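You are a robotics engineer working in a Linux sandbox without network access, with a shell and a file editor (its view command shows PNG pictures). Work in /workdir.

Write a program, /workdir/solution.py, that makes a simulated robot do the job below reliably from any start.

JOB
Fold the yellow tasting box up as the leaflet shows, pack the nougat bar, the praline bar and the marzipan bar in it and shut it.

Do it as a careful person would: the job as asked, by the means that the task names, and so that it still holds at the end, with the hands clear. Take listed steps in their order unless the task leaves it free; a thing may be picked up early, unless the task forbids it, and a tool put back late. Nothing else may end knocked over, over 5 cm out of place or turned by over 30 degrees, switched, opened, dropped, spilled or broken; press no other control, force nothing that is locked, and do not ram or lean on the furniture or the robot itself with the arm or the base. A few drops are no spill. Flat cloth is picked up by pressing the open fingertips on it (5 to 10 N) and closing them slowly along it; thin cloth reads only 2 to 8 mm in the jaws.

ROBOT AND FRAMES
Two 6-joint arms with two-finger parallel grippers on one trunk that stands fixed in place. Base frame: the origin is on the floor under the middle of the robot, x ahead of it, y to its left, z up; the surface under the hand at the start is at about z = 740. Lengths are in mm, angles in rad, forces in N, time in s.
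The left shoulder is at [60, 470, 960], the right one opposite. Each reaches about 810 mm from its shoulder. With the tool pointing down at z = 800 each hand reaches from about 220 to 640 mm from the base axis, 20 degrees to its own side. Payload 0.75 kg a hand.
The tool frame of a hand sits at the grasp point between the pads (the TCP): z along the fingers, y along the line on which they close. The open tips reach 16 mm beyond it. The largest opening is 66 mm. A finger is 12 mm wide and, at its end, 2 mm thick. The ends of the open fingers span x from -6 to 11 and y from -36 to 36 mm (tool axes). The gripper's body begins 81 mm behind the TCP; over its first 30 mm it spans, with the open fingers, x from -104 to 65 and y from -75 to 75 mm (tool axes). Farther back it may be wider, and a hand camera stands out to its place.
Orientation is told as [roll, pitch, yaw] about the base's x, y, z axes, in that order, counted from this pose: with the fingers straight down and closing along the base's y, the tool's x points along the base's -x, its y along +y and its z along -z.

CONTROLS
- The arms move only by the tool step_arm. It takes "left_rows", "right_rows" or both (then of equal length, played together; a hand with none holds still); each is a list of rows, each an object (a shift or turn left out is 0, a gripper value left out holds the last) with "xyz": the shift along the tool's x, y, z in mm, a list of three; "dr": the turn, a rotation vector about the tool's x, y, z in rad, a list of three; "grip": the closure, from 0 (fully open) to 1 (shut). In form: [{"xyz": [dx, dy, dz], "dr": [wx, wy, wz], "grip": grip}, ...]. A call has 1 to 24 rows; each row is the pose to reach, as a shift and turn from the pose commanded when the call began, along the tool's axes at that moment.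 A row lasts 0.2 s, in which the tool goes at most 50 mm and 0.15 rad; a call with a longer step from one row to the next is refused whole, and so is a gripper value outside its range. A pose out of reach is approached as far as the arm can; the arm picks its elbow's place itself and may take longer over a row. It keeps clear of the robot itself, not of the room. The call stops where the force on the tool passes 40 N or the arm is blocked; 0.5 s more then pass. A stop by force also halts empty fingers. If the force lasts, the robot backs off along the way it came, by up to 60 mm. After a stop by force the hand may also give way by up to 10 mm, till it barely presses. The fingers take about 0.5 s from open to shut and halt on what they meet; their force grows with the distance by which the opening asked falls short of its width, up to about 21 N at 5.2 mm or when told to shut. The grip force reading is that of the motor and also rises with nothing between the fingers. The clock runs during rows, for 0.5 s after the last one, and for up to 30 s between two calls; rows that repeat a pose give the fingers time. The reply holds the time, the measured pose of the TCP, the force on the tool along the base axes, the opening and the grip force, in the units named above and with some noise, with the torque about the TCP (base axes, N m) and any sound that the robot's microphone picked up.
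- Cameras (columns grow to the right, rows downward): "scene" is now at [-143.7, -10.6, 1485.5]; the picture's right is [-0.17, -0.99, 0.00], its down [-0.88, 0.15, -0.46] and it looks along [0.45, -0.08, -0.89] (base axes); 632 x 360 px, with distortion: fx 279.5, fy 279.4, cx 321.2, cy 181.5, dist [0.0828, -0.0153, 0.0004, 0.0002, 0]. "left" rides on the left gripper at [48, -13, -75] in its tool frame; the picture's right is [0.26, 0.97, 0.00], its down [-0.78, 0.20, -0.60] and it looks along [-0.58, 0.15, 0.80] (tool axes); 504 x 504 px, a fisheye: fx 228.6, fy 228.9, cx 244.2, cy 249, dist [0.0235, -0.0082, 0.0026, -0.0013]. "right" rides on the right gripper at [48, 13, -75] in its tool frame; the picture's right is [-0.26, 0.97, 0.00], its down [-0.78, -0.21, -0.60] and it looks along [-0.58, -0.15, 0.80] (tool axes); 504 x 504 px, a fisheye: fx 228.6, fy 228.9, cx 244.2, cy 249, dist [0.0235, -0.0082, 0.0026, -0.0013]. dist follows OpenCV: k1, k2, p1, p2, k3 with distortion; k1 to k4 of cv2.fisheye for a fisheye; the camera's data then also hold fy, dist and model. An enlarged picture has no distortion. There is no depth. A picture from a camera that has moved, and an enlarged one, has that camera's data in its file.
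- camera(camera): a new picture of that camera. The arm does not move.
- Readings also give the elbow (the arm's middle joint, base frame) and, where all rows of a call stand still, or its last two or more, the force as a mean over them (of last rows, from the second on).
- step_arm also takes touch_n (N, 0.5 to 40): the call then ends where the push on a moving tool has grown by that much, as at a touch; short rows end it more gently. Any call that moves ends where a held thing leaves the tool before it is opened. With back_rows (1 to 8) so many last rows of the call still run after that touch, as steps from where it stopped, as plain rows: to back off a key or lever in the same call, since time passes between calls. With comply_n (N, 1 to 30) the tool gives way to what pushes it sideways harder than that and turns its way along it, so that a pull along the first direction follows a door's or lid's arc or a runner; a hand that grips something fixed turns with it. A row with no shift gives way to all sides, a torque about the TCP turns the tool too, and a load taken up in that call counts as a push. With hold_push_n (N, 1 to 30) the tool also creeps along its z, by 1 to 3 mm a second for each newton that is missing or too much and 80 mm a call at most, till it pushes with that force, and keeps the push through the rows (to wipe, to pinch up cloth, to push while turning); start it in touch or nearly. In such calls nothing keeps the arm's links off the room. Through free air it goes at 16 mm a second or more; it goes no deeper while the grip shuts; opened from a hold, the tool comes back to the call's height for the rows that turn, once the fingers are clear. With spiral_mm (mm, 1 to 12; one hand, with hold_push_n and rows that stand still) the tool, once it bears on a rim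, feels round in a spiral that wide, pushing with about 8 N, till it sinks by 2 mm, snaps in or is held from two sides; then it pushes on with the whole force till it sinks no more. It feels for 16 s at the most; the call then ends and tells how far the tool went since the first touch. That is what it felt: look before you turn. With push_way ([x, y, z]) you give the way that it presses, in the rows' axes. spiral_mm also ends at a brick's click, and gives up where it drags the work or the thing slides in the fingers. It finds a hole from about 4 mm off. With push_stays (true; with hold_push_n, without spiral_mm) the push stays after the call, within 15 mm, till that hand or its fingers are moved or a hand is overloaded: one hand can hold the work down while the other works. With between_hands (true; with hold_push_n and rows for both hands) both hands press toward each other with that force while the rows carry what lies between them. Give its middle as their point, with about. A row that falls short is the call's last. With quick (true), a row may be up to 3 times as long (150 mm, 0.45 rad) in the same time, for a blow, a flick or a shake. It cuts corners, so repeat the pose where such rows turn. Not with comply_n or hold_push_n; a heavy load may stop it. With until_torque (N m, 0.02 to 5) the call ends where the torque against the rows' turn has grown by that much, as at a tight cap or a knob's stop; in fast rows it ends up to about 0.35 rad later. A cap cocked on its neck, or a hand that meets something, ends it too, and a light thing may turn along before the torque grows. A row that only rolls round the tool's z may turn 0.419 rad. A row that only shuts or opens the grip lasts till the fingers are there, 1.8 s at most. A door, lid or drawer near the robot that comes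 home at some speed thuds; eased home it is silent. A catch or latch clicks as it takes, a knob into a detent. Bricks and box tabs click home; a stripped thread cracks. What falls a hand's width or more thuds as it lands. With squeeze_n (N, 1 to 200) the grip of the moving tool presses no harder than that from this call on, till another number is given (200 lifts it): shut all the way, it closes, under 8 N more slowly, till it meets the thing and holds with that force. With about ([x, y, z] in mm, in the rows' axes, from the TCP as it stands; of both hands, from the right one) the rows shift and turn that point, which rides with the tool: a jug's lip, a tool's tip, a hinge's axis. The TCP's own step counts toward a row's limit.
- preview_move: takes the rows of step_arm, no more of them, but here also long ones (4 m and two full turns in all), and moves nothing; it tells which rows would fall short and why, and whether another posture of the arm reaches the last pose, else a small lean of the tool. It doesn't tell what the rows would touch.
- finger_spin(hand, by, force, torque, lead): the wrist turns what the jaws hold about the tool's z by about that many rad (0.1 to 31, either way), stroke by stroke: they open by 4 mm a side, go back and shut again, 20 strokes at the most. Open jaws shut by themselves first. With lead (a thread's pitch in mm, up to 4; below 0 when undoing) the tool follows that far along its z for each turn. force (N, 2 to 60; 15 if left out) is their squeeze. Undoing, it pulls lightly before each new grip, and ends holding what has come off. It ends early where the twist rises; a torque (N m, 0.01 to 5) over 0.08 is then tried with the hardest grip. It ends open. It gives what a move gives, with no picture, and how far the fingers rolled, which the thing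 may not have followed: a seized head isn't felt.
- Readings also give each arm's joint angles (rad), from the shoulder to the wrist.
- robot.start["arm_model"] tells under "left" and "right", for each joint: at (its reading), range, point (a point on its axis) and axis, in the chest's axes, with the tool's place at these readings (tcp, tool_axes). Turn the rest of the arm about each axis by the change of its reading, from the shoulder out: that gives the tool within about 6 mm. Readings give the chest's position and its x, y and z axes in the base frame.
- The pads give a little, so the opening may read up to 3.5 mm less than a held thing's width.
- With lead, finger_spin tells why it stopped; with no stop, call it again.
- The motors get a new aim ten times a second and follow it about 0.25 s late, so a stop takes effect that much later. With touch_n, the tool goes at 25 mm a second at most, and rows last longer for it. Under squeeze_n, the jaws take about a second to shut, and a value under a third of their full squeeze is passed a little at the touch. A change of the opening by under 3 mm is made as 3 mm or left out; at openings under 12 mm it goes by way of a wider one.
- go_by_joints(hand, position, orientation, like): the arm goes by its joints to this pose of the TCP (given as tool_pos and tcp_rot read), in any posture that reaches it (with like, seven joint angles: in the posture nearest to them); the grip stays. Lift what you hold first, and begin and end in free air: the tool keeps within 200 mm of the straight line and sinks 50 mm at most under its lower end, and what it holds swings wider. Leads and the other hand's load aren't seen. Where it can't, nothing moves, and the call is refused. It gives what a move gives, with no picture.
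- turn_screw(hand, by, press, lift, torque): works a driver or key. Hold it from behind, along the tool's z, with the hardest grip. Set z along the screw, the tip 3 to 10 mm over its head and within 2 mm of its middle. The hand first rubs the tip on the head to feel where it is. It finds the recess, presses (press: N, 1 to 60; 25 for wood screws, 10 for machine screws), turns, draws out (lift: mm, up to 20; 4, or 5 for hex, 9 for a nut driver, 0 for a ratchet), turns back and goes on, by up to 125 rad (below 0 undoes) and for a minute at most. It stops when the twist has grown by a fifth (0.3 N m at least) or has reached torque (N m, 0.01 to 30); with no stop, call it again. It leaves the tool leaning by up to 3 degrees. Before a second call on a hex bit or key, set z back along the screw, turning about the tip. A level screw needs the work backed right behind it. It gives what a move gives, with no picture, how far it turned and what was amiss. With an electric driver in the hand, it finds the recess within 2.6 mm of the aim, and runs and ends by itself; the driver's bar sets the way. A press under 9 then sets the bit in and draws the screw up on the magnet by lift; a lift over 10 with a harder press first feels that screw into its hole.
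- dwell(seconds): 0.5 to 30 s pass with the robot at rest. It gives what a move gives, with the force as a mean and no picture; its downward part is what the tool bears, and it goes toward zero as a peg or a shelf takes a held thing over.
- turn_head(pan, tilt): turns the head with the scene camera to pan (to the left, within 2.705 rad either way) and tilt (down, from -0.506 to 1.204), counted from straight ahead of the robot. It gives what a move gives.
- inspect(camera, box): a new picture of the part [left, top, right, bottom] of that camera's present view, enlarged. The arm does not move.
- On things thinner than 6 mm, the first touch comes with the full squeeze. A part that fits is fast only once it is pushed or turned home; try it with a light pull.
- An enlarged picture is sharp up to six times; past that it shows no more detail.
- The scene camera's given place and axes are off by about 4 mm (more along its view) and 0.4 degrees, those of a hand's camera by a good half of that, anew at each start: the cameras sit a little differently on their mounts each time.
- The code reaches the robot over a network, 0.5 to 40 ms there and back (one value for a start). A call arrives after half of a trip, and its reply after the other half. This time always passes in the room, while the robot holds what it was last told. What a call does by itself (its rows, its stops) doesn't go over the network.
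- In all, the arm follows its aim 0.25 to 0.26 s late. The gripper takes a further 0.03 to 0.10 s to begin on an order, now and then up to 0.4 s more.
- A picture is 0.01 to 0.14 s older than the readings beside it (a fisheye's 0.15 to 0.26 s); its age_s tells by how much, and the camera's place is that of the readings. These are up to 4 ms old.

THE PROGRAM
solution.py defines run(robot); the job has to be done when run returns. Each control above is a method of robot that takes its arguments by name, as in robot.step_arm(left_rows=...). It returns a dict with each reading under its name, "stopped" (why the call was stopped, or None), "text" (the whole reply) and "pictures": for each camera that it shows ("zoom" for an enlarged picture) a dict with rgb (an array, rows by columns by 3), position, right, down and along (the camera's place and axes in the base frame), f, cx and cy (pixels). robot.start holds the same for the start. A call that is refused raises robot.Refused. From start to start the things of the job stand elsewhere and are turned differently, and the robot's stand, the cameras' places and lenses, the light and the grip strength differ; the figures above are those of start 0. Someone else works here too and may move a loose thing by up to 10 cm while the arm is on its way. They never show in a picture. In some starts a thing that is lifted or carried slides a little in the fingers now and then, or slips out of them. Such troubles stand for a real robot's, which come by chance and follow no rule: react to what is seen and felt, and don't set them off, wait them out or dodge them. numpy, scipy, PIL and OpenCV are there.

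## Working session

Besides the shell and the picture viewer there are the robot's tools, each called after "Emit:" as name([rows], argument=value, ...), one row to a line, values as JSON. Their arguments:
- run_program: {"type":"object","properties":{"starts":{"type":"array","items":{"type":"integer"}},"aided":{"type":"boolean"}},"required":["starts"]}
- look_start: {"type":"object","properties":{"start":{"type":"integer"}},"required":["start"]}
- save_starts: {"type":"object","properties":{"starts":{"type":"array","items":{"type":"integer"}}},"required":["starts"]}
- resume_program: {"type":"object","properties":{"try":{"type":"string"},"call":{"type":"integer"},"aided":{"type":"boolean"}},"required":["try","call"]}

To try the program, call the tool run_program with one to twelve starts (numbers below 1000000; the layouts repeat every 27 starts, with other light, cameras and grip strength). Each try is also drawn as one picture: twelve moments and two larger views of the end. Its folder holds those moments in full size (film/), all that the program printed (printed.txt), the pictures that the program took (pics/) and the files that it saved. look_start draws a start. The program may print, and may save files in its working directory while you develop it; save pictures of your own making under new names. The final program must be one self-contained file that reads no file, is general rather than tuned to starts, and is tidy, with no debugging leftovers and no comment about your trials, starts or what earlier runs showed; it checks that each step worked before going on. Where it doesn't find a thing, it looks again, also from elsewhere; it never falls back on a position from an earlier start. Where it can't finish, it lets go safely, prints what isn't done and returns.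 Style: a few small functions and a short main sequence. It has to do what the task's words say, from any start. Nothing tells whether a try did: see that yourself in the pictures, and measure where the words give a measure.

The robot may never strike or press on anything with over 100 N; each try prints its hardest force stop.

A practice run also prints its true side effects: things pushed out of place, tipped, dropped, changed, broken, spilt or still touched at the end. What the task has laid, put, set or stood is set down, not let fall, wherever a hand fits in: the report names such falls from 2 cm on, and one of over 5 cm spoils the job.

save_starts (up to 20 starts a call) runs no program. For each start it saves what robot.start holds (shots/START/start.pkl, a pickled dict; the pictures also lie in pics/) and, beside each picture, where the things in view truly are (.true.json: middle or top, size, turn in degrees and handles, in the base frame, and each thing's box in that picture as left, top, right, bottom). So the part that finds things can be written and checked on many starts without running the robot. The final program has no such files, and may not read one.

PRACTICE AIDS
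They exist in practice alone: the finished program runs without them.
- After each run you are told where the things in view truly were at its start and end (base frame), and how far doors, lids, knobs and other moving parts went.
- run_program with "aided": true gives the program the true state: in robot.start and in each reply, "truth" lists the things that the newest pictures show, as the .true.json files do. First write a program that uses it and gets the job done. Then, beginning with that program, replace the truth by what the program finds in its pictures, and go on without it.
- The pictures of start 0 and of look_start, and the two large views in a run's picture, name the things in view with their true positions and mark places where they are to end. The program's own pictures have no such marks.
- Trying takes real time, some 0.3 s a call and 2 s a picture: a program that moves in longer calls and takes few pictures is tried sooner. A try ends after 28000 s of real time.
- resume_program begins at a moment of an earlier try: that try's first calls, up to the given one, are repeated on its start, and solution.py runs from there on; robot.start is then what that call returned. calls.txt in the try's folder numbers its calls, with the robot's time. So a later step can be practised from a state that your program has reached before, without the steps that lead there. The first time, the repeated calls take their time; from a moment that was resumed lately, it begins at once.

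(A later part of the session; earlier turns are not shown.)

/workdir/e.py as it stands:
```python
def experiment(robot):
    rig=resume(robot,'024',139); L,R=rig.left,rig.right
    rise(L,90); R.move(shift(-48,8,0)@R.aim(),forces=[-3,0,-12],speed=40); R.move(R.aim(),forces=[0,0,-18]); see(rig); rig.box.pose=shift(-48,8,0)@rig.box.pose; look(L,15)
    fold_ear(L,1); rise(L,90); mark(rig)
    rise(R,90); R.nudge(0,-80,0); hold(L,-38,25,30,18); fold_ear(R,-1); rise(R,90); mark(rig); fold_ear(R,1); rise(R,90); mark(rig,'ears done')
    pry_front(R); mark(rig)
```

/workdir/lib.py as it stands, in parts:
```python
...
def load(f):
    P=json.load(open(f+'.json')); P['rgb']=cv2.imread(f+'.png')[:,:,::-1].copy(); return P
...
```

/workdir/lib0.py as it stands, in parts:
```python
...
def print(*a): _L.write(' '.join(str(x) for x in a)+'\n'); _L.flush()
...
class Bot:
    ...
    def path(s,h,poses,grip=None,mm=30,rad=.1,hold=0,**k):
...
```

```bash
cd /workdir; ls; cat mk.sh last.sh
```

```text
__pycache__
an.py
an2.py
cal.pkl
dev.py
e.py
last.sh
lib.py
lib0.py
m.png
m2.png
mk.sh
mont.py
pics
rect.py
rect_raw.png
runs
shots
show.py
solution.py
src
src_old1
start0
stiff.py
t.py
tmpvis.py
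top.py
vis0.py
x.py
#!/bin/sh
cd /workdir; cat src/*.py dev.py $EXTRA e.py > solution.py; python3 -m py_compile solution.py
#!/bin/sh
cd /workdir; r=$(ls -d runs/* | tail -1); cat $r/log.txt; ls $r/pics $r | grep -E 'zoom.png|^v.*jpg' | tr '\n' ' '
```

```bash
cd /workdir; cat src/a_head.py src/b_arm.py
```

```text
"""Fold the tasting box, pack the three bars and shut it, with two soft-jointed arms."""
from types import SimpleNamespace

import cv2
import numpy as np
from scipy.spatial.transform import Rotation

# Lengths are in mm. Poses are 4 x 4 matrices. A hand's frame has the tool's axes and its
# origin between the fingertips.
X, Y, Z = np.eye(3)
TIP = np.array([3.3, 0.0, 15.2])  # from the TCP


class Trouble(Exception):
    """A step did not work and cannot be put right."""


# ---------------------------------------------------------------- geometry

def unit(v):
    return np.asarray(v, float) / np.linalg.norm(v)


def shift(*v):
    m = np.eye(4)
    m[:3, 3] = np.ravel(v)
    return m


def turn(vector, about=(0, 0, 0)):
    """The turn by a rotation vector about a point."""
    m = np.eye(4)
    m[:3, :3] = cv2.Rodrigues(np.asarray(vector, float))[0]
    m[:3, 3] = about - m[:3, :3] @ about
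    return m


def spin(axis, degrees, about=(0, 0, 0)):
    return turn(unit(axis) * np.radians(degrees), about)


def inv(m):
    return np.linalg.inv(m)


def rotvec(m):
    return Rotation.from_matrix(m[:3, :3]).as_rotvec()


def apply(m, points):
    return np.asarray(points, float) @ m[:3, :3].T + m[:3, 3]


def between(a, b, t):
    m = turn(rotvec(b @ inv(a)) * t) @ a
    m[:3, 3] = a[:3, 3] + t * (b[:3, 3] - a[:3, 3])
    return m


def hand_pose(point, along, across, part=(0, 0, 0)):
    """The hand pose with its fingers along `along`, its y near `across` and `part` at `point`."""
    z = unit(along)
    x = unit(np.cross(across, z))
    m = shift(point)
    m[:3, :3] = np.column_stack([x, np.cross(z, x), z])
    return m @ shift(-np.asarray(part, float))


def lean(tilt, heading):
    """Straight down, leant by `tilt` degrees toward `heading` degrees."""
    t, h = np.radians([tilt, heading])
    return np.array([np.sin(t) * np.cos(h), np.sin(t) * np.sin(h), -np.cos(t)])



# ---------------------------------------------------------------- arms

LOW = np.array([-3.0, -1.75, 0.30, -2.95, 0.12, -2.95])
HIGH = np.array([3.0, 1.17, 3.05, 2.95, 2.10, 2.95])
STIFFNESS = np.array([43, 265, 227, 10, 37, 10]) * 1e3  # N mm a radian
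# How far the command leads each joint against its friction, going forward and going back.
LEAD_FORWARD = np.array([3, 10, 11, 4, 4, 5]) * 1e-3
LEAD_BACK = np.array([-3, -32, -9, -4, -6, -5]) * 1e-3


def links(side, q):
    """The frames of the six joints and of the hand; side is 1 on the right, -1 on the left."""
    steps = (shift(60, -470 * side, 960) @ turn(Z * side * q[0]), turn(Y * q[1]),
             shift(60, 0, 300) @ turn(Y * q[2]), shift(0, 0, 300) @ turn(Z * side * q[3]),
             turn(Y * q[4]), turn(Z * side * q[5]), shift(200 * Z + TIP))
    frames = [steps[0]]
    for step in steps[1:]:
        frames.append(frames[-1] @ step)
    return frames


def joint_axes(side, q):
    """The direction of each joint's axis and a point on it."""
    frames = links(side, q)[:6]
    return (np.array([m[:3, :3] @ a for m, a in zip(frames, (Z * side, Y, Y, Z * side, Y, Z * side))]),
            np.array([m[:3, 3] for m in frames]))


def jacobian(side, q, point):
    axes, pivots = joint_axes(side, q)
    return np.cross(axes, point - pivots).T


def solve(side, pose):
    """The joint angles for a hand pose, with the elbow up and the wrist bent forward."""
    w = apply(pose, -200 * Z - TIP) - [60, -470 * side, 960]
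    upper, crook = np.hypot(60, 300), np.arctan2(60, 300)
    d = min(np.linalg.norm(w), upper + 299.9)
    waist = np.arctan2(w[1], w[0])
    shoulder = (np.arctan2(np.hypot(w[0], w[1]), w[2]) - crook
                - np.arccos((upper ** 2 + d ** 2 - 300 ** 2) / (2 * upper * d)))
    elbow = np.pi + crook - np.arccos((upper ** 2 + 300 ** 2 - d ** 2) / (600 * upper))
    m = inv(turn(Z * waist) @ turn(Y * (shoulder + elbow))) @ pose
    return np.array([side * waist, shoulder, elbow, side * np.arctan2(m[1, 2], m[0, 2]),
                     np.arccos(np.clip(m[2, 2], -1, 1)), side * np.arctan2(m[2, 1], -m[2, 0])])


def leeway(q):
    """How far the joints are from the nearest of their limits."""
    return min((q - LOW).min(), (HIGH - q).min())


def short_steps(tracks):
    """The hands' commands row by row after the first, with rows put in where a step is too long."""
    rows, result = list(zip(*tracks)), []
    for old, new in zip(rows, rows[1:]):
        pairs = [(a, b, gap) for (a, _), (b, gap) in zip(old, new)]
        count = 1 + int(max(max(np.linalg.norm(b[:3, 3] - a[:3, 3]) / 46, np.linalg.norm(rotvec(b @ inv(a))) / 0.145)
                            for a, b, _ in pairs))
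        result += [[(between(a, b, (i + 1) / count), gap) for a, b, gap in pairs] for i in range(count)]
    return result


class Arm:
    """One arm. Goals are true hand poses; `error` is the joints' true angle less their reading.

    A path is a list of (joint goal, strain, opening); the strain is the extra command that makes
    the soft joints push with a force.
    """

    def __init__(self, rig, name):
        self.rig, self.name, self.side = rig, name, 1 if name == "right" else -1
        self.error, self.opening = np.zeros(6), self.gap()
        self.take_readings()

    def take_readings(self):
        """At the start and after a stop the robot's command is the pose that it reads."""
        self.command, self.goal = self.read_pose(), self.read_joints()
        self.lead, self.strain = np.zeros(6), np.zeros(6)

    def read_pose(self):
        reply = self.rig.reply
        m = shift(reply[self.name + "_tool_pos"])
        m[:3, :3] = Rotation.from_euler("xyz", reply[self.name + "_tcp_rot"]).as_matrix() * [-1, 1, -1]
        return m @ shift(TIP)

    def read_joints(self):
        return solve(self.side, self.read_pose())

    def pose(self):
        """Where the hand is."""
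        return links(self.side, self.read_joints() + self.error)[-1]

    def aim(self):
        """Where the hand was last sent."""
        return links(self.side, self.goal + self.error)[-1]

    def gap(self):
        return self.rig.reply[self.name + "_finger_gap"]

    def line(self, poses, speed=80, forces=(0, 0, 0), part=(0, 0, 0), gaps=None):
        """The path along straight lines through the poses, `part` pushing with a force at each."""
        path, a, start, opening = [], self.aim(), self.strain, self.opening
        gaps = np.broadcast_to(opening if gaps is None else gaps, len(poses))
        for b, force, gap in zip(poses, np.broadcast_to(forces, (len(poses), 3)), gaps):
            end = force @ jacobian(self.side, solve(self.side, b), apply(b, part)) / STIFFNESS
            length = np.linalg.norm(b[:3, 3] - a[:3, 3]) + 250 * np.abs(end - start).max()
            count = int(max(length / (0.2 * speed), np.linalg.norm(rotvec(b @ inv(a))) / min(0.13, speed / 600))) + 1
            for t in np.arange(1, count + 1) / count:
                path.append((solve(self.side, between(a, b, t)) - self.error, start + t * (end - start),
                             opening + t * (gap - opening)))
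            a, start, opening = b, end, gap
        return path

    def swing(self, pose, gap=None):
        """The path on which the fingertips go straight to the pose and the wrist's joints turn evenly."""
        first, last = self.goal + self.error, solve(self.side, pose)
        a, b = self.aim()[:3, 3], pose[:3, 3]
        count = int(max(np.linalg.norm(b - a) / 40, np.abs(last - first)[3:].max() / 0.13)) + 1
        joints = np.linspace(first, last, count + 1)
        for q, point in zip(joints[:-1], np.linspace(a, b, count + 1)):
            for _ in range(4):
                tip = links(self.side, q)[-1][:3, 3]
                j = jacobian(self.side, q, tip)[:, :3]
                q[:3] += np.linalg.solve(j.T @ j + 400 * np.eye(3), j.T @ (point - tip))
        return [(q - self.error, np.zeros(6), self.opening if gap is None else gap) for q in joints[1:]]

    def commands(self, path):
        """The poses and openings to command for a path, each joint led by its friction."""
        if min(leeway(row[0]) for row in path) < min(0, leeway(self.goal) - 0.01):
            raise Trouble(f"the {self.name} hand cannot reach there")
        track = [(self.command, self.opening)]
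        for q, strain, self.opening in path:
            step = q + strain - self.goal - self.strain
            share = np.clip(np.abs(step) / 0.002, 0, 1)
            self.lead += share * (np.where(step > 0, LEAD_FORWARD, LEAD_BACK) - self.lead)
            self.goal, self.strain = q, strain
            track.append((links(self.side, q + strain + self.lead)[-1], self.opening))
        return track

    def move(self, *poses, speed=80, forces=(0, 0, 0), part=(0, 0, 0), gaps=None, **options):
        return self.rig.play({self: self.line(poses, speed, forces, part, gaps)}, **options)

    def nudge(self, *v, **options):
        return self.move(shift(*v) @ self.aim(), **options)

    def travel(self, pose, gap=None, **options):
        return self.rig.play({self: self.swing(pose, gap)}, **options)

    def jaws(self, gap, **options):
        return self.rig.play({self: [(self.goal, self.strain, gap)] * 3}, **options)


class Rig:
    """The robot with its latest readings."""

    def __init__(self, robot):
        self.robot, self.reply = robot, robot.start
        self.left, self.right = Arm(self, "left"), Arm(self, "right")

    def call(self, control, **arguments):
        reply = getattr(self.robot, control)(**arguments)
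        if "left_tool_pos" in reply:
            self.reply = reply
        return reply

    def play(self, paths, rest=0, **options):
        """Runs paths, one for each arm given, side by side, and rests for so many rows."""
        count = max(len(path) for path in paths.values()) + rest
        steps = short_steps([arm.commands(path + path[-1:] * (count - len(path))) for arm, path in paths.items()])
        for first in range(0, len(steps), 24):
            rows = {}
            for arm, chunk in zip(paths, zip(*steps[first:first + 24])):
                moves = [(shift(TIP) @ inv(arm.command) @ m @ shift(-TIP), gap) for m, gap in chunk]
                rows[arm.name + "_rows"] = [dict(xyz=m[:3, 3].tolist(), dr=rotvec(m).tolist(),
                                                 grip=float(np.clip(1 - gap / 66, 0, 1))) for m, gap in moves]
                arm.command = chunk[-1][0]
            reply = self.call("step_arm", **rows, **options)
            if reply["stopped"] or "out of reach" in reply["text"]:
                for arm in paths:
                    arm.take_readings()
                raise Trouble(f"a move fell short: {reply['stopped'] or 'out of reach'}")
        return reply
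```

```bash
cd /workdir; cat src/c_see.py src/d_box.py
```

```text
# ---------------------------------------------------------------- pictures

def camera_pose(picture):
    m = shift(picture["position"])
    m[:3, :3] = np.column_stack([picture["right"], picture["down"], picture["along"]])
    u, _, v = np.linalg.svd(m[:3, :3])
    m[:3, :3] = u @ v
    return m


def project(picture, points):
    """The pixels of points given in the camera's frame."""
    r = np.hypot(points[..., 0], points[..., 1]) + 1e-9
    k = picture.get("dist", [0, 0, 0, 0])
    if picture.get("model") == "fisheye":
        t = np.arctan2(r, points[..., 2])
        t = t * (1 + k[0] * t ** 2 + k[1] * t ** 4 + k[2] * t ** 6 + k[3] * t ** 8)
    else:
        t = r / np.maximum(points[..., 2], 1e-3)
        t = t * (1 + k[0] * t ** 2 + k[1] * t ** 4)
    return np.stack([picture["cx"] + picture["f"] * t / r * points[..., 0],
                     picture["cy"] + picture.get("fy", picture["f"]) * t / r * points[..., 1]], -1)


def sample(image, pixels):
    pixels = pixels.astype(np.float32)
    return cv2.remap(image, pixels[..., 0], pixels[..., 1], cv2.INTER_LINEAR)


def peaks(strength, offsets, width):
    """For each row, the offset and height of the best peak, near ones being preferred."""
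    k = np.argmax(strength * np.exp(-(offsets / width) ** 2 / 2), 1).clip(1, len(offsets) - 2)
    a, b, c = (strength[np.arange(len(k)), k + i] for i in (-1, 0, 1))
    return offsets[k] + (offsets[1] - offsets[0]) / 2 * np.clip((a - c) / (a - 2 * b + c - 1e-6), -1, 1), b


def robust_step(jacobian, misses, weights, scale, prior, drift):
    """Least squares that discount outliers; `prior` holds the step to -`drift`."""
    step = np.zeros(jacobian.shape[1])
    for widen in (3, 2, 1, 1, 1):
        w = weights / (1 + ((misses - jacobian @ step) / (widen * scale)) ** 2) ** 2
        information = jacobian.T @ (jacobian * w[:, None])
        step = np.linalg.solve(information + prior, jacobian.T @ (w * misses) - prior @ drift)
    return step, w, information


FINGER = [4.7, 0.02, 1.635, 0.422, 0.084]


def finger_outline(gap):
    """Points along the fingertips' outline as the hand's camera sees it, their directions and insides."""
    w, inner, outer, flare, toe = FINGER
    edges = (((w, inner, 0), (-w, inner, 0), 0.15), ((w, outer, 0), (w + 9.7, outer + 30 * flare, -30), 0.08),
             ((-w, inner, 0), (-w - 9.7, inner + 30 * toe, -30), 0.08))
    points, tangents, insides = [], [], []
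    for side in (1, -1):
        for a, b, margin in edges:
            a, b, c = ((np.array(p) + [0, gap / 2, 0]) * [1, side, 1] for p in (a, b, (0, 3, -10)))
            for t in np.linspace(margin, 1 - margin, 12):
                points.append(a + t * (b - a))
                tangents.append(unit(b - a))
                insides.append(c)
    return np.array(points), np.array(tangents), np.array(insides)


def outward(picture, points, tangents, insides):
    """The pixels of edge points and the unit normals that point away from their insides."""
    pixels = project(picture, points)
    d = project(picture, points + 0.1 * tangents) - pixels
    normals = d[:, ::-1] * [1, -1] / (np.linalg.norm(d, axis=1, keepdims=True) + 1e-9)
    return pixels, normals * np.sign(((pixels - project(picture, insides)) * normals).sum(1, keepdims=True))


def find_mount(picture, mount, gap):
    """The camera's place on its hand, corrected by where it sees the open fingertips."""
    light = cv2.GaussianBlur(np.log(picture["rgb"].mean(2, dtype=np.float32) + 20), (0, 0), 0.7)
    points, tangents, insides = finger_outline(gap)
    for reach in (25, 20, 12, 6, 3, 2, 2):
        view = inv(mount)
        pixels, normals = outward(picture, apply(view, points), tangents @ view[:3, :3].T, apply(view, insides))
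        offsets = np.arange(-reach - 0.5, reach + 0.6, 0.5)
        profile = sample(light, pixels[:, None] + offsets[:, None] * normals[:, None])
        misses, height = peaks(profile[:, 2:] - profile[:, :-2], offsets[1:-1], reach)
        jacobian = np.stack([((project(picture, apply(view, points - 0.1 * e)) - pixels) * normals).sum(1) * 10
                             for e in np.eye(3)], 1)
        step, w, _ = robust_step(jacobian, misses, 1.0 * (height > 0.08), max(reach / 4, 0.6), np.eye(3) * 0.01, np.zeros(3))
        mount = shift(step) @ mount
    return mount, w.mean()



# ---------------------------------------------------------------- the box

# The box's frame lies on the table under the middle of the base, x to its right side and y to
# its lid. Each panel has its parent and its outline in the flat blank, counter-clockwise; the
# outline's last two corners are the ends of its crease.
TABLE = 740.0
CARD = 3.0
PANELS = {
    "base": (None, [(-81.5, -61.5), (81.5, -61.5), (81.5, 61.5), (-81.5, 61.5)]),
    "front wall": ("base", [(-82.5, -98.5), (82.5, -98.5), (82.5, -61.5), (-82.5, -61.5)]),
    "wall top": ("front wall", [(-78.5, -104.8), (78.5, -104.8), (78.5, -98.5), (-78.5, -98.5)]),
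    "inner wall": ("wall top", [(-75.5, -139.5), (-62.5, -139.5), (-61, -142.5), (-28.5, -142.5), (-27, -139.5),
                                (27, -139.5), (28.5, -142.5), (61, -142.5), (62.5, -139.5), (75.5, -139.5),
                                (78.5, -104.8), (-78.5, -104.8)]),
    "back wall": ("base", [(82.5, 99.7), (-82.5, 99.7), (-82.5, 61.5), (82.5, 61.5)]),
    "lid": ("back wall", [(77.5, 211.6), (-77.5, 211.6), (-77.5, 99.7), (77.5, 99.7)]),
    "lid flap": ("lid", [(60.5, 242), (-60.5, 242), (-72.5, 211.6), (72.5, 211.6)]),
    "right side": ("base", [(118.3, -58.3), (118.3, 59.3), (81.5, 59.3), (81.5, -58.3)]),
    "right front ear": ("right side", [(84, -104.8), (106, -104.8), (116, -85), (116, -58.3), (84, -58.3)]),
    "right back ear": ("right side", [(116, 84), (106.5, 103.5), (84, 103.5), (84, 59.3), (116, 59.3)]),
    "right lid wing": ("lid", [(84, 108.3), (89.5, 111.5), (97.5, 121), (105.8, 137.5), (105.8, 195), (76, 206.5), (76, 105.5)]),
}
PANELS.update({name.replace("right", "left"): (parent.replace("right", "left"),
                                               [(-x, y) for x, y in outline[-3::-1] + outline[:-3:-1]])
               for name, (parent, outline) in PANELS.items() if "right" in name})
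NAMES = list(PANELS)
SLOTS = [[(x, -56.5), (x, -52), (x + 36.5, -52), (x + 36.5, -56.5)] for x in (-63, 26.5)]


def crease(name):
    """The middle of a panel's crease in the flat blank, and the axis about which it folds up."""
    a, b = (np.array([x, y, CARD / 2]) for x, y in PANELS[name][1][-2:])
    return (a + b) / 2, unit(b - a)


def lineage(name):
    return [name] + lineage(PANELS[name][0]) if name else []


def edge_marks():
    """Points along all outlines: their places, directions, panels, and the crease each lies on, if any."""
    marks = []
    for name, outline in [(name, outline) for name, (_, outline) in PANELS.items()] + [("base", s) for s in SLOTS]:
        corners = np.column_stack([outline, np.full(len(outline), CARD / 2)])
        joined = [n for n in NAMES[1:] if name in (n, PANELS[n][0])]
        for a, b in zip(corners, np.roll(corners, -1, 0)):
            count = int(np.linalg.norm(b - a) / 4)
            for t in (np.arange(count) + 0.5) / max(count, 1):
                p = a + t * (b - a)
                on = [n for n in joined if np.linalg.norm(np.cross(p - crease(n)[0], crease(n)[1])) < 2
                      and abs(unit(b - a) @ crease(n)[1]) > 0.99
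                      and np.linalg.norm(p - crease(n)[0]) < np.linalg.norm(crease(n)[0][:2] - PANELS[n][1][-1]) + 2]
                marks.append((p, unit(b - a), NAMES.index(name), NAMES.index(on[0]) if on else 0))
    return [np.array(column) for column in zip(*marks)]


MARKS = edge_marks()
MOVES = np.array([[n in lineage(name) for n in NAMES[1:]] for name in NAMES])


class Box:
    """The box's pose and the angle of each crease in degrees, as far as they are known."""

    def __init__(self, pose):
        self.pose, self.angles = pose, dict.fromkeys(NAMES, 0.0)

    def frames(self):
        """For each panel, what takes its points from the flat blank to the robot's frame."""
        frames = {"base": self.pose}
        for name in NAMES[1:]:
            point, axis = crease(name)
            frames[name] = frames[PANELS[name][0]] @ spin(axis, self.angles[name], point)
        return frames

    def visible_edges(self, eye):
        """The outline points of the faces turned to the eye: places, directions, insides, panels."""
        flat, directions, panels, creases = MARKS
        frames = np.array(list(self.frames().values()))
        turns = frames[panels, :3, :3]
        points = np.einsum("nij,nj->ni", turns, flat) + frames[panels, :3, 3]
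        facing = ((eye - points) * turns[:, :, 2]).sum(1) / np.linalg.norm(eye - points, axis=1)
        points = points + np.sign(facing)[:, None] * turns[:, :, 2] * CARD / 2
        folded = np.array(list(self.angles.values()))[creases] > 50
        seen = (np.abs(facing) > 0.12) & ((creases == 0) | (folded & (facing < 0)))
        for i, (frame, (_, outline)) in enumerate(zip(frames, PANELS.values())):
            p, e = apply(inv(frame), points) - Z * CARD / 2, apply(inv(frame), eye) - Z * CARD / 2
            t = p[:, 2] / (p[:, 2] - e[2] + 1e-9)
            hit = p[:, :2] + t[:, None] * (e[:2] - p[:, :2])
            hull = cv2.convexHull(np.float32(outline))[:, 0]
            sides = np.roll(hull, -1, 0) - hull
            inside = ((hit[:, None, 1] - hull[:, 1]) * sides[:, 0] - (hit[:, None, 0] - hull[:, 0]) * sides[:, 1]
                      > -np.linalg.norm(sides, axis=1)).all(1)
            seen &= ~(inside & (t > 0) & (t < 1) & (panels != i))
        tangents = np.einsum("nij,nj->ni", turns, directions)
        return points[seen], tangents[seen], (points + np.cross(turns[:, :, 2], tangents))[seen], panels[seen]


class View:
    """A picture made ready for finding the edges of yellow card."""

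    def __init__(self, picture, pose):
        rgb = cv2.GaussianBlur(picture["rgb"].astype(np.float32), (0, 0), 0.7)
        self.picture, self.pose = picture, pose
        self.yellow = np.clip(np.log((np.minimum(rgb[..., 0], rgb[..., 1]) + 12) / (rgb[..., 2] + 12)), 0, 1.1)
        self.light = rgb.max(2)

    def match(self, box, reach):
        """For each outline point in view, how far outside of it the card ends in the picture."""
        points, tangents, insides, panels = box.visible_edges(self.pose[:3, 3])
        view = inv(self.pose)
        local = apply(view, points)
        pixels, normals = outward(self.picture, local, tangents @ view[:3, :3].T, apply(view, insides))
        height, width = self.light.shape
        shown = (np.abs(pixels - [width / 2, height / 2]) < [width / 2 - 4, height / 2 - 4]).all(1) & (local[:, 2] > 15)
        if not shown.any():
            raise Trouble("the box is not in view")
        points, local, pixels, normals, panels = (a[shown] for a in (points, local, pixels, normals, panels))
        offsets = np.arange(-reach - 4, reach + 4.1, 0.5)
        line = pixels[:, None] + offsets[:, None] * normals[:, None]
        yellow, light = sample(self.yellow, line), sample(self.light, line)
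        hidden = (light[:, 16:] < 0.45 * light[:, :-16]) & (light[:, 16:] < 75) & (yellow[:, 16:] < 0.25)
        drop = (yellow[:, 7:-9] - yellow[:, 9:-7]) * (yellow[:, 4:-12] > 0.55) * ~hidden
        misses, strength = peaks(drop, offsets[8:-8], reach)
        slopes = np.stack([((project(self.picture, local + 0.1 * e) - pixels) * normals).sum(1) * 10
                           for e in view[:3, :3].T], 1)
        return SimpleNamespace(points=points, panels=panels, pixels=pixels, slopes=slopes, misses=misses,
                               found=strength > 0.08, covered=(yellow.max(1) < 0.3) & (light.max(1) < 75))


def fit_box(view, box, arm=None, slip=4.0, bend=3.0, reaches=(20, 12, 8, 5, 3, 3)):
    """Refines the box's pose and angles, and the errors of the arm that bears the camera.

    `slip` tells in mm how far the box may have slid, `bend` in degrees how far a crease may be off.
    """
    spread = np.r_[slip, slip, np.radians(slip / 3), np.radians(np.broadcast_to(bend, len(NAMES) - 1)), [0.015] * 6]
    prior, total = np.diag(4 / spread ** 2), np.zeros(len(spread))
    for reach in reaches:
        m, frames = view.match(box, reach), box.frames()
        axes = [Z] + [frames[n][:3, :3] @ crease(n)[1] for n in NAMES[1:]]
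        pivots = [box.pose[:3, 3]] + [apply(frames[n], crease(n)[0]) for n in NAMES[1:]]
        joints, points = joint_axes(arm.side, arm.read_joints() + arm.error) if arm else np.zeros((2, 6, 3))
        turns = (np.cross(np.r_[axes, -joints], m.points[:, None] - np.r_[pivots, points]) * m.slopes[:, None]).sum(2)
        turns[:, 1:-6] *= MOVES[m.panels]
        step, _, information = robust_step(np.c_[m.slopes[:, :2], turns], m.misses, 1.0 * m.found,
                                           max(reach / 3, 0.8), prior * max(1, reach / 4) ** 2, total)
        total += step
        box.pose = shift(*step[:2], 0) @ turn(Z * step[2], box.pose[:3, 3]) @ box.pose
        for name, change in zip(NAMES[1:], np.degrees(step[3:-6])):
            box.angles[name] += change
        if arm:
            arm.error = arm.error + step[-6:]
            view.pose = arm.pose() @ arm.mount
    m = view.match(box, 3)
    m.good = m.found & (np.abs(m.misses) < 1.5)
    m.doubt = np.sqrt(np.diag(np.linalg.inv(information + prior)))
    return m
```

```bash
cd /workdir; cat dev.py x.py e.py lib.py
```

```text
# ---------------------------------------------------------------- DEV ONLY
import pickle, copy, time, traceback
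np.set_printoptions(precision=1,suppress=True,linewidth=200)
_L=open('log.txt','w'); _S={}; _N=[0]; _T0=time.time()
def log(*a): _L.write(f'#{_N[0]} '+' '.join(str(x) for x in a)+'\n'); _L.flush()
_call=Rig.call
def _c(self,control,**k):
    r=_call(self,control,**k); _N[0]+=1
    if 'truth' in r and r.get('pictures'): self.truth=r['truth']
    for l in r['text'].split('\n'):
        if any(w in l for w in('sound','heard','short','click','clear')): log('TXT',l)
    _keep(self)
    return r
Rig.call=_c
def _keep(rig):
    st={k:v for k,v in rig.__dict__.items() if k not in('robot','left','right','reply','truth','view')}
    if isinstance(st.get('box'),Box): st['box']=dict(st['box'].__dict__)
    _S[_N[0]]=copy.deepcopy((st,[{k:v for k,v in a.__dict__.items() if k!='rig'} for a in(rig.left,rig.right)],{k:v for k,v in rig.reply.items() if k not in('pictures','truth')}))
def mark(rig,tag=''):
    _keep(rig); log('MARK',tag,'t',rig.reply['time_s'],'real',int(time.time()-_T0))
def resume(robot,run,n):
    import glob
    st,arms,reply=pickle.load(open(glob.glob(f'/workdir/runs/{run}*/state.pkl')[0],'rb'))[n]
    rig=Rig.__new__(Rig); rig.__dict__.update(st); rig.robot=robot; rig.reply=reply; _N[0]=n
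    if isinstance(st.get('box'),dict): rig.box=Box.__new__(Box); rig.box.__dict__.update(st['box'])
    for nm,d in zip(('left','right'),arms):
        a=Arm.__new__(Arm); a.__dict__.update(d); a.rig=rig; setattr(rig,nm,a); a.__dict__.setdefault('strain',np.zeros(6)); a.__dict__.setdefault('opening',a.gap())
    return rig
def truth(rig,tag=''):
    T=getattr(rig,'truth',None) or rig.robot.start.get('truth')
    if T is None: return
    if isinstance(T,dict): T=T['things']
    o=[];A={}
    for t in T:
        n=t['name'].replace('yellow tasting box','').strip()
        if n=='': o.append(f"{t['centre'][0]:.0f},{t['centre'][1]:.0f},{t['yaw']:.0f}"+(f" tilt {t['tilt']}" if t['tilt'] else '')); A['box']=t
        elif 'now' in t:
            A[n]=t['now']
            if abs(t['now'])>1.5: o.append(f"{short(n)}={t['now']:.0f}")
    log('  TRUE',tag,' '.join(o)); return A
def show(arm,B,tag='',part=(0,0,0)):
    log(tag,arm.name,'at',apply(inv(B)@arm.pose(),part),'aim',apply(inv(B)@arm.aim(),part),'gap',arm.gap())
def zoom(rig,p,w=70):
    if not hasattr(rig,'P'): rig.P={k:v for k,v in rig.call('camera',camera='scene')['pictures']['scene'].items() if k!='rgb'}
    P=rig.P; d=np.array(p)-P['position']; z=d@P['along']
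    u,v=P['cx']+P['f']*(d@P['right'])/z, P['cy']+P['f']*(d@P['down'])/z
    return rig.call('inspect',camera='scene',box=[u-w,v-w*.57,u+w,v+w*.57])['pictures']['zoom']
def run(robot):
    try: experiment(robot)
    except Exception: log('EXC',[(f.name,f.lineno) for f in traceback.extract_tb(__import__('sys').exc_info()[2])][1:],repr(__import__('sys').exc_info()[1])[:300])
    pickle.dump(_S,open('state.pkl','wb'))

def short(n): return {'right side':'RS','left side':'LS','lid':'lid','lid flap':'flap'}.get(n) or ''.join(w[0] for w in n.split()).upper()
def state(box): return f"{box.pose[0,3]:.0f},{box.pose[1,3]:.0f},{np.degrees(np.arctan2(box.pose[1,0],box.pose[0,0])):.0f} "+' '.join(f'{short(k)}={v:.0f}' for k,v in box.angles.items() if abs(v)>3)
def overlay(view,m):
    im=view.picture['rgb'].copy()
    for p,g in zip(m.pixels,m.good): cv2.circle(im,tuple(int(round(v)) for v in p),1,(0,0,255) if g else (255,0,0),-1)
    cv2.imwrite(f'v{_N[0]:03d}.jpg',im[:,:,::-1])
def adopt(rig):
    A=truth(rig)
    for k,v in A.items():
        if k in rig.box.angles: rig.box.angles[k]=v
def look(arm,slip=6,bend=3,cheat=True):
    rig=arm.rig; P=rig.call('camera',camera=arm.name)['pictures'][arm.name]
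    if cheat: adopt(rig)
    a=arm.pose(); v=View(P,a@arm.mount); m=fit_box(v,rig.box,arm,slip,bend,(30,20,12,8,5,3,3)); overlay(v,m)
    log('look',arm.name,m.good.sum(),'/',len(m.good),state(rig.box),'hand moved',arm.pose()[:3,3]-a[:3,3]); return m
def see(rig,tag='',w=60,up=20):
    P=zoom(rig,apply(rig.box.pose,[0,20,up]),w); return truth(rig,tag)
def hold(arm,x,y,tilt=22,force=10,heading=None,z=2):
    rig=arm.rig; s=arm.side
    H=lambda z:rig.box.pose@hand_pose([x,y,z],lean(tilt,90+90*s if heading is None else heading),-X)
    arm.travel(H(65),gap=0,rest=1); look(arm); arm.move(H(12),H(z),speed=80); arm.move(H(z),forces=[0,0,-force]); show(arm,rig.box.pose,'hold')
def rise(arm,z=75,gap=None):
    a=arm.aim(); arm.move(a,shift(0,0,max(0,TABLE+z-a[2,3]))@a,speed=120,gaps=gap)
def fold_side(arm):
    rig=arm.rig; s=arm.side; F=[0,-33.5*s,0]; name=arm.name+' side'
    H=lambda x,z:rig.box.pose@hand_pose([s*x,0,z],lean(50,90+90*s),-X,F)
    arm.travel(H(135,50),gap=66); arm.move(H(130,12),rest=1); look(arm)
    arm.move(H(128,1),H(110,1),forces=[0,0,-1],part=F,speed=50); show(arm,rig.box.pose,'under',F)
    an=np.radians([20,45,70,95,120,140]); R=rig.box.pose[:3,:3]
    arm.move(*[H(81.5+27*np.cos(a)+1.5*np.sin(a),1.5+27*np.sin(a)-1.5*np.cos(a)) for a in an],forces=[R@[-s*np.sin(a),0,np.cos(a)]*f for a,f in zip(an,(1,1.5,2,2,2.5,3))],part=F,rest=10)
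    show(arm,rig.box.pose,'over',F); see(rig,'over')
    arm.move(H(72,32),H(92,45),H(110,60)); see(rig,'free')

def best(arm,options):
    return max(options,key=lambda poses:min(leeway(solve(arm.side,p)) for p in poses))
def fold_ear(arm,end,top=162,r=33,deep=99):
    rig=arm.rig; s=arm.side; side=arm.name+' side'; name=f"{arm.name} {'front' if end<0 else 'back'} ear"; point,axis=crease(name); a0=rig.box.angles[name]
    def H(a,flip,x=deep): return rig.box.frames()[side]@spin(axis,a,point)@hand_pose([s*x,end*(59+r),1.5],-s*X,flip*Z)
    flip=max((1,-1),key=lambda f:min(leeway(solve(s,H(a,f)))-9*(abs(solve(s,H(a,f))[5]-solve(s,H(a+20,f))[5])>1) for a in range(0,150,20)))
    arm.travel(H(a0,flip,140),gap=30,rest=1); look(arm); a0=rig.box.angles[name]
    arm.move(H(a0,flip)); arm.jaws(0); show(arm,rig.box.frames()[name],'gripped')
    arm.move(*[H(a,flip) for a in np.linspace(a0,top,9)[1:]],speed=100,rest=10)
    arm.move(*[H(a,flip) for a in np.linspace(top,88,5)[1:]],speed=100); arm.jaws(20); arm.move(H(88,flip,150)); rig.box.angles[name]=85

def pry_front(arm,top=50,N=3):
    rig=arm.rig; F=[0,-33.5,0]; R=rig.box.pose[:3,:3]
    H=lambda y,z:rig.box.pose@hand_pose([10,y,z],lean(20,90),-Y*arm.side*-1,F)
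    arm.travel(H(-150,60),gap=66); arm.move(H(-150,15),rest=1); look(arm)
    arm.move(H(-146,1)); arm.move(H(-145,0),H(-139.5,0),H(-139.5,0),forces=[[0,0,-1.5],[0,0,-1.5],R@[0,N,-1]],part=F,speed=40); show(arm,rig.box.pose,'on edge',F)
    for a0,a1 in ((0,top/2),(top/2,top)):
        an=np.radians(np.linspace(a0,a1,4)[1:])
        arm.move(*[H(-61.5-77*np.cos(a),1+77*np.sin(a)) for a in an],forces=[R@[0,N*np.cos(a)+.7*np.sin(a),-N*np.sin(a)+.7*np.cos(a)] for a in an],part=F,speed=60); show(arm,rig.box.pose,'lifted',F); see(rig)
    arm.move(H(-150,50),H(-165,30)); see(rig,'free')
def experiment(robot):
    rig=resume(robot,'024',139); L,R=rig.left,rig.right
    rise(L,90); R.move(shift(-48,8,0)@R.aim(),forces=[-3,0,-12],speed=40); R.move(R.aim(),forces=[0,0,-18]); see(rig); rig.box.pose=shift(-48,8,0)@rig.box.pose; look(L,15)
    fold_ear(L,1); rise(L,90); mark(rig)
    rise(R,90); R.nudge(0,-80,0); hold(L,-38,25,30,18); fold_ear(R,-1); rise(R,90); mark(rig); fold_ear(R,1); rise(R,90); mark(rig,'ears done')
    pry_front(R); mark(rig)
import glob,json,pickle,sys,copy,time
for _f in sorted(glob.glob('/workdir/src/*.py')): exec(compile(open(_f).read(),_f,'exec'))
np.set_printoptions(precision=1,suppress=True,linewidth=200)
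def load(f):
    P=json.load(open(f+'.json')); P['rgb']=cv2.imread(f+'.png')[:,:,::-1].copy(); return P
def draw(view,m,s=1):
    im=cv2.resize(view.picture['rgb'],None,fx=s,fy=s)
    for p,g in zip(m.pixels,m.good): cv2.circle(im,tuple(int(round(v)) for v in (p+.5)*s-.5),1,(0,0,255) if g else (255,0,0),-1)
    return im
def save(ims,cols=2,name='m.png'):
    h=max(i.shape[0] for i in ims); w=max(i.shape[1] for i in ims)
    ims=[np.pad(i,((0,h-i.shape[0]),(0,w-i.shape[1]),(0,0))) for i in ims]; ims+=[ims[0]*0]*(-len(ims)%cols)
    cv2.imwrite(name,np.vstack([np.hstack(ims[i:i+cols]) for i in range(0,len(ims),cols)])[:,:,::-1])
def ang(box): return {k:round(v,1) for k,v in box.angles.items() if abs(v)>1.5}
def where(m): return np.array([m[0,3],m[1,3],np.degrees(np.arctan2(m[1,0],m[0,0]))])
class FakeRig:
    def __init__(s,run,n):
        st,arms,s.reply=pickle.load(open(glob.glob(f'/workdir/runs/{run}*/state.pkl')[0],'rb'))[n]
        s.__dict__.update(st)
        if isinstance(st.get('box'),dict): s.box=Box.__new__(Box); s.box.__dict__.update(st['box'])
        for nm,d in zip(('left','right'),arms):
            a=Arm.__new__(Arm); a.__dict__.update(d); a.rig=s; setattr(s,nm,a)
```

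View /workdir/start0/pics/000_scene.png

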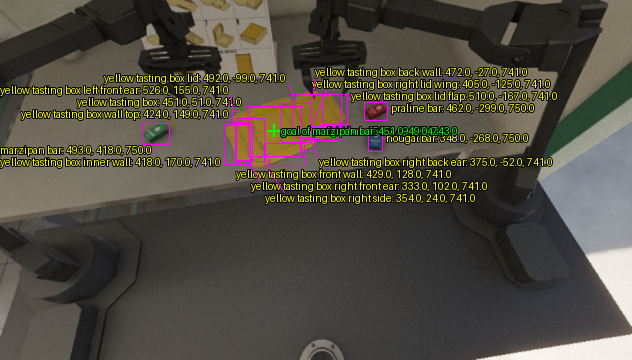

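```bash
cd /workdir; ls runs; ls runs/024_start9 runs/024_start9/pics | head -60; cat runs/024_start9/log.txt; python3 - <<'E'
import json
T=json.load(open('shots/9/pics/000_scene.true.json')) if __import__('os').path.exists('shots/9/pics/000_scene.true.json') else None
print(json.dumps(T)[:3500])
E
```

```text
002_start0
003_start0
004_start0
005_start0
006_start0
007_start0
008_start9
009_start9
010_start9
011_start9
012_start9
013_start9
014_start9
015_start9
016_start9
017_start9
018_start9
019_start9
020_start9
021_start9
022_start9
023_start9
024_start9
runs/024_start9:
calls.txt
film
film.png
log.txt
pics
printed.txt
solution.py
state.pkl
v121.jpg
v125.jpg
v130.jpg

runs/024_start9/pics:
149_zoom.json
149_zoom.png
150_left.json
150_left.png
154_right.json
154_right.png
160_left.json
160_left.png
166_zoom.json
166_zoom.png
171_zoom.json
171_zoom.png
#121   TRUE  417,-9,-103 RS=72 RBE=54 LS=76 RFE=2
#121 look left 337 / 408 418,-8,-103 RS=72 RBE=53 LS=75 hand moved [ 0.4  0.1 -1.6]
#125   TRUE  417,-8,-103 RBE=54 RS=72 LS=76 RFE=2
#125 look right 144 / 320 417,-11,-102 RS=71 RBE=54 LS=75 hand moved [ 0.8 -0.2 -2. ]
#127 hold right at [41.6 27.   3.5] aim [38. 25.  2.] gap 0.0
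#130   TRUE  417,-11,-103 RBE=54 RS=72 LS=76 RFE=2
#130 look left 150 / 255 418,-11,-102 RS=72 RBE=54 LS=77 hand moved [-1.8  0.5 -1.2]
#132 gripped left at [-100.1  -91.7    3.2] aim [-99.  -92.    1.5] gap 1.8
#134 gap 2.3
#135   TRUE twisted 416,-12,-103 LFE=157 LS=75 RBE=54 RS=72 RFE=2
#139   TRUE free 416,-12,-102 RBE=53 RS=72 LFE=87 LS=76 RFE=2
#139 MARK  t 169.7 real 56
#140 EXC [('experiment', 607), ('fold_ear', 599), ('travel', 221), ('play', 243), ('commands', 204)] Trouble('the left hand cannot reach there')
{"time_s": 0.0, "things": [{"name": "yellow tasting box", "centre": [389.0, -120.0, 741.0], "size": [163.0, 123.0, 3.0], "yaw": -88.0, "tilt": 0, "foot_top_z": [740.0, 743.0], "box": [314, 170, 369, 205]}, {"name": "nougat bar", "centre": [434.0, -333.0, 750.0], "size": [36.0, 64.0, 20.0], "yaw": 38.0, "tilt": 0, "foot_top_z": [740.0, 760.0], "box": [390, 161, 411, 180]}, {"name": "yellow tasting box inside", "top": [391.0, -120.0, 743.0], "size": [136.0, 86.0], "yaw": -88.0}, {"name": "praline bar", "centre": [618.0, -309.0, 750.0], "size": [36.0, 64.0, 20.0], "yaw": 114.0, "tilt": 0, "foot_top_z": [740.0, 760.0], "box": [374, 124, 391, 141]}, {"name": "marzipan bar", "centre": [544.0, 343.0, 750.0], "size": [36.0, 64.0, 20.0], "yaw": -80.0, "tilt": 0, "foot_top_z": [740.0, 760.0], "box": [198, 149, 211, 168]}, {"name": "yellow tasting box left front ear", "centre": [305.0, -23.0, 741.0], "handles": [[288.0, -31.0, 741.0]], "moves": "turns", "axis": [-0.04, 1.0, 0.0], "pivot": [328.0, -21.0, 741.0], "now": 0.0, "shut_open": [90.0, 0.0], "box": [308, 204, 319, 218]}, {"name": "yellow tasting box right side", "centre": [393.0, -220.0, 741.0], "moves": "turns", "axis": [-1.0, -0.04, 0.0], "pivot": [392.0, -201.0, 741.0], "now": 0.0, "shut_open": [90.0, 0.0],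 "box": [361, 170, 380, 199]}, {"name": "yellow tasting box left side", "centre": [386.0, -20.0, 741.0], "moves": "turns", "axis": [1.0, 0.04, 0.0], "pivot": [386.0, -38.0, 741.0], "now": 0.0, "shut_open": [90.0, 0.0], "box": [304, 175, 318, 205]}, {"name": "yellow tasting box right back ear", "centre": [472.0, -217.0, 741.0], "handles": [[487.0, -212.0, 741.0]], "moves": "turns", "axis": [0.04, -1.0, 0.0], "pivot": [451.0, -218.0, 741.0], "now": 0.0, "shut_open": [90.0, 0.0], "box": [359, 160, 371, 170]}, {"name": "yellow tasting box right front ear", "centre": [312.0, -222.0, 741.0], "handles": [[295.0, -219.0, 741.0]], "moves": "turns", "axis": [-0.04, 1.0, 0.0], "pivot": [335.0, -222.0, 741.0], "now": 0.0, "shut_open": [90.0, 0.0], "box": [370, 197, 382, 212]}, {"name": "yellow tasting box wall top", "centre": [287.0, -123.0, 741.0], "moves": "turns", "axis": [-0.04, 1.0, 0.0], "pivot": [291.0, -123.0, 741.0], "now": -0.0, "shut_open": [90.0, 0.0], "box": [320, 209, 371, 216]}, {"name": "yellow tasting box front wall", "centre": [309.0, -123.0, 741.0], "moves": "turns", "axis": [-0.04, 1.0, 0.0], "pivot": [328.0, -122.0, 741.0], "now": -0.0, "shut_open": [90.0, 0.0], "box": [318, 199, 372, 216]}, {"name": "yellow tasting box inner wall", "centre": [266.0, -124.0, 741.0], "handles": [[256.0, -124.0, 741.0]], "moves": "turns", "axis": [-0.04, 1.0, 0.0], "pivot": [284.0, -123.0, 741.0], "now": -0.0, "shut_open": [90.0, 0.0], "box": [321, 211, 373, 228]}, {"name": "yellow tasting box right lid wing", "centre": [550.0, -205.0, 741.0], "handles": [[558.0, -212.0, 741.0]], "moves": "turns", "axis": [-1.0, -0.04, 0.0], "pivot": [547.0, -191.0, 741.0], "now": 0.0, "shut_open": [90.0, 0.0], "box": [352, 140, 363, 160]}, {"name": "yellow tasting box left back ear", "centre": [465.0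, -17.0, 741.0], "handles": [[481.0, -24.0, 741.0]], "moves": "turns", "axis": [0.04, -1.0, 0.0], "pivot": [444.0, -17.0, 741.0], "now": 0.0, "shut_open": [90.0, 0.0], "box": [304, 165, 313, 176]}, {"name": "yellow tasting box back wall", "centre": [470.0, -117.0, 741.0], "moves": "turns", "axis": [0.04, -1.0, 0.0], "pivot": [451.0, -118.0, 741.0], "now": -0.0, "shut_open": [90.0, 0.0], "box": [313, 162, 361, 174]}]
```

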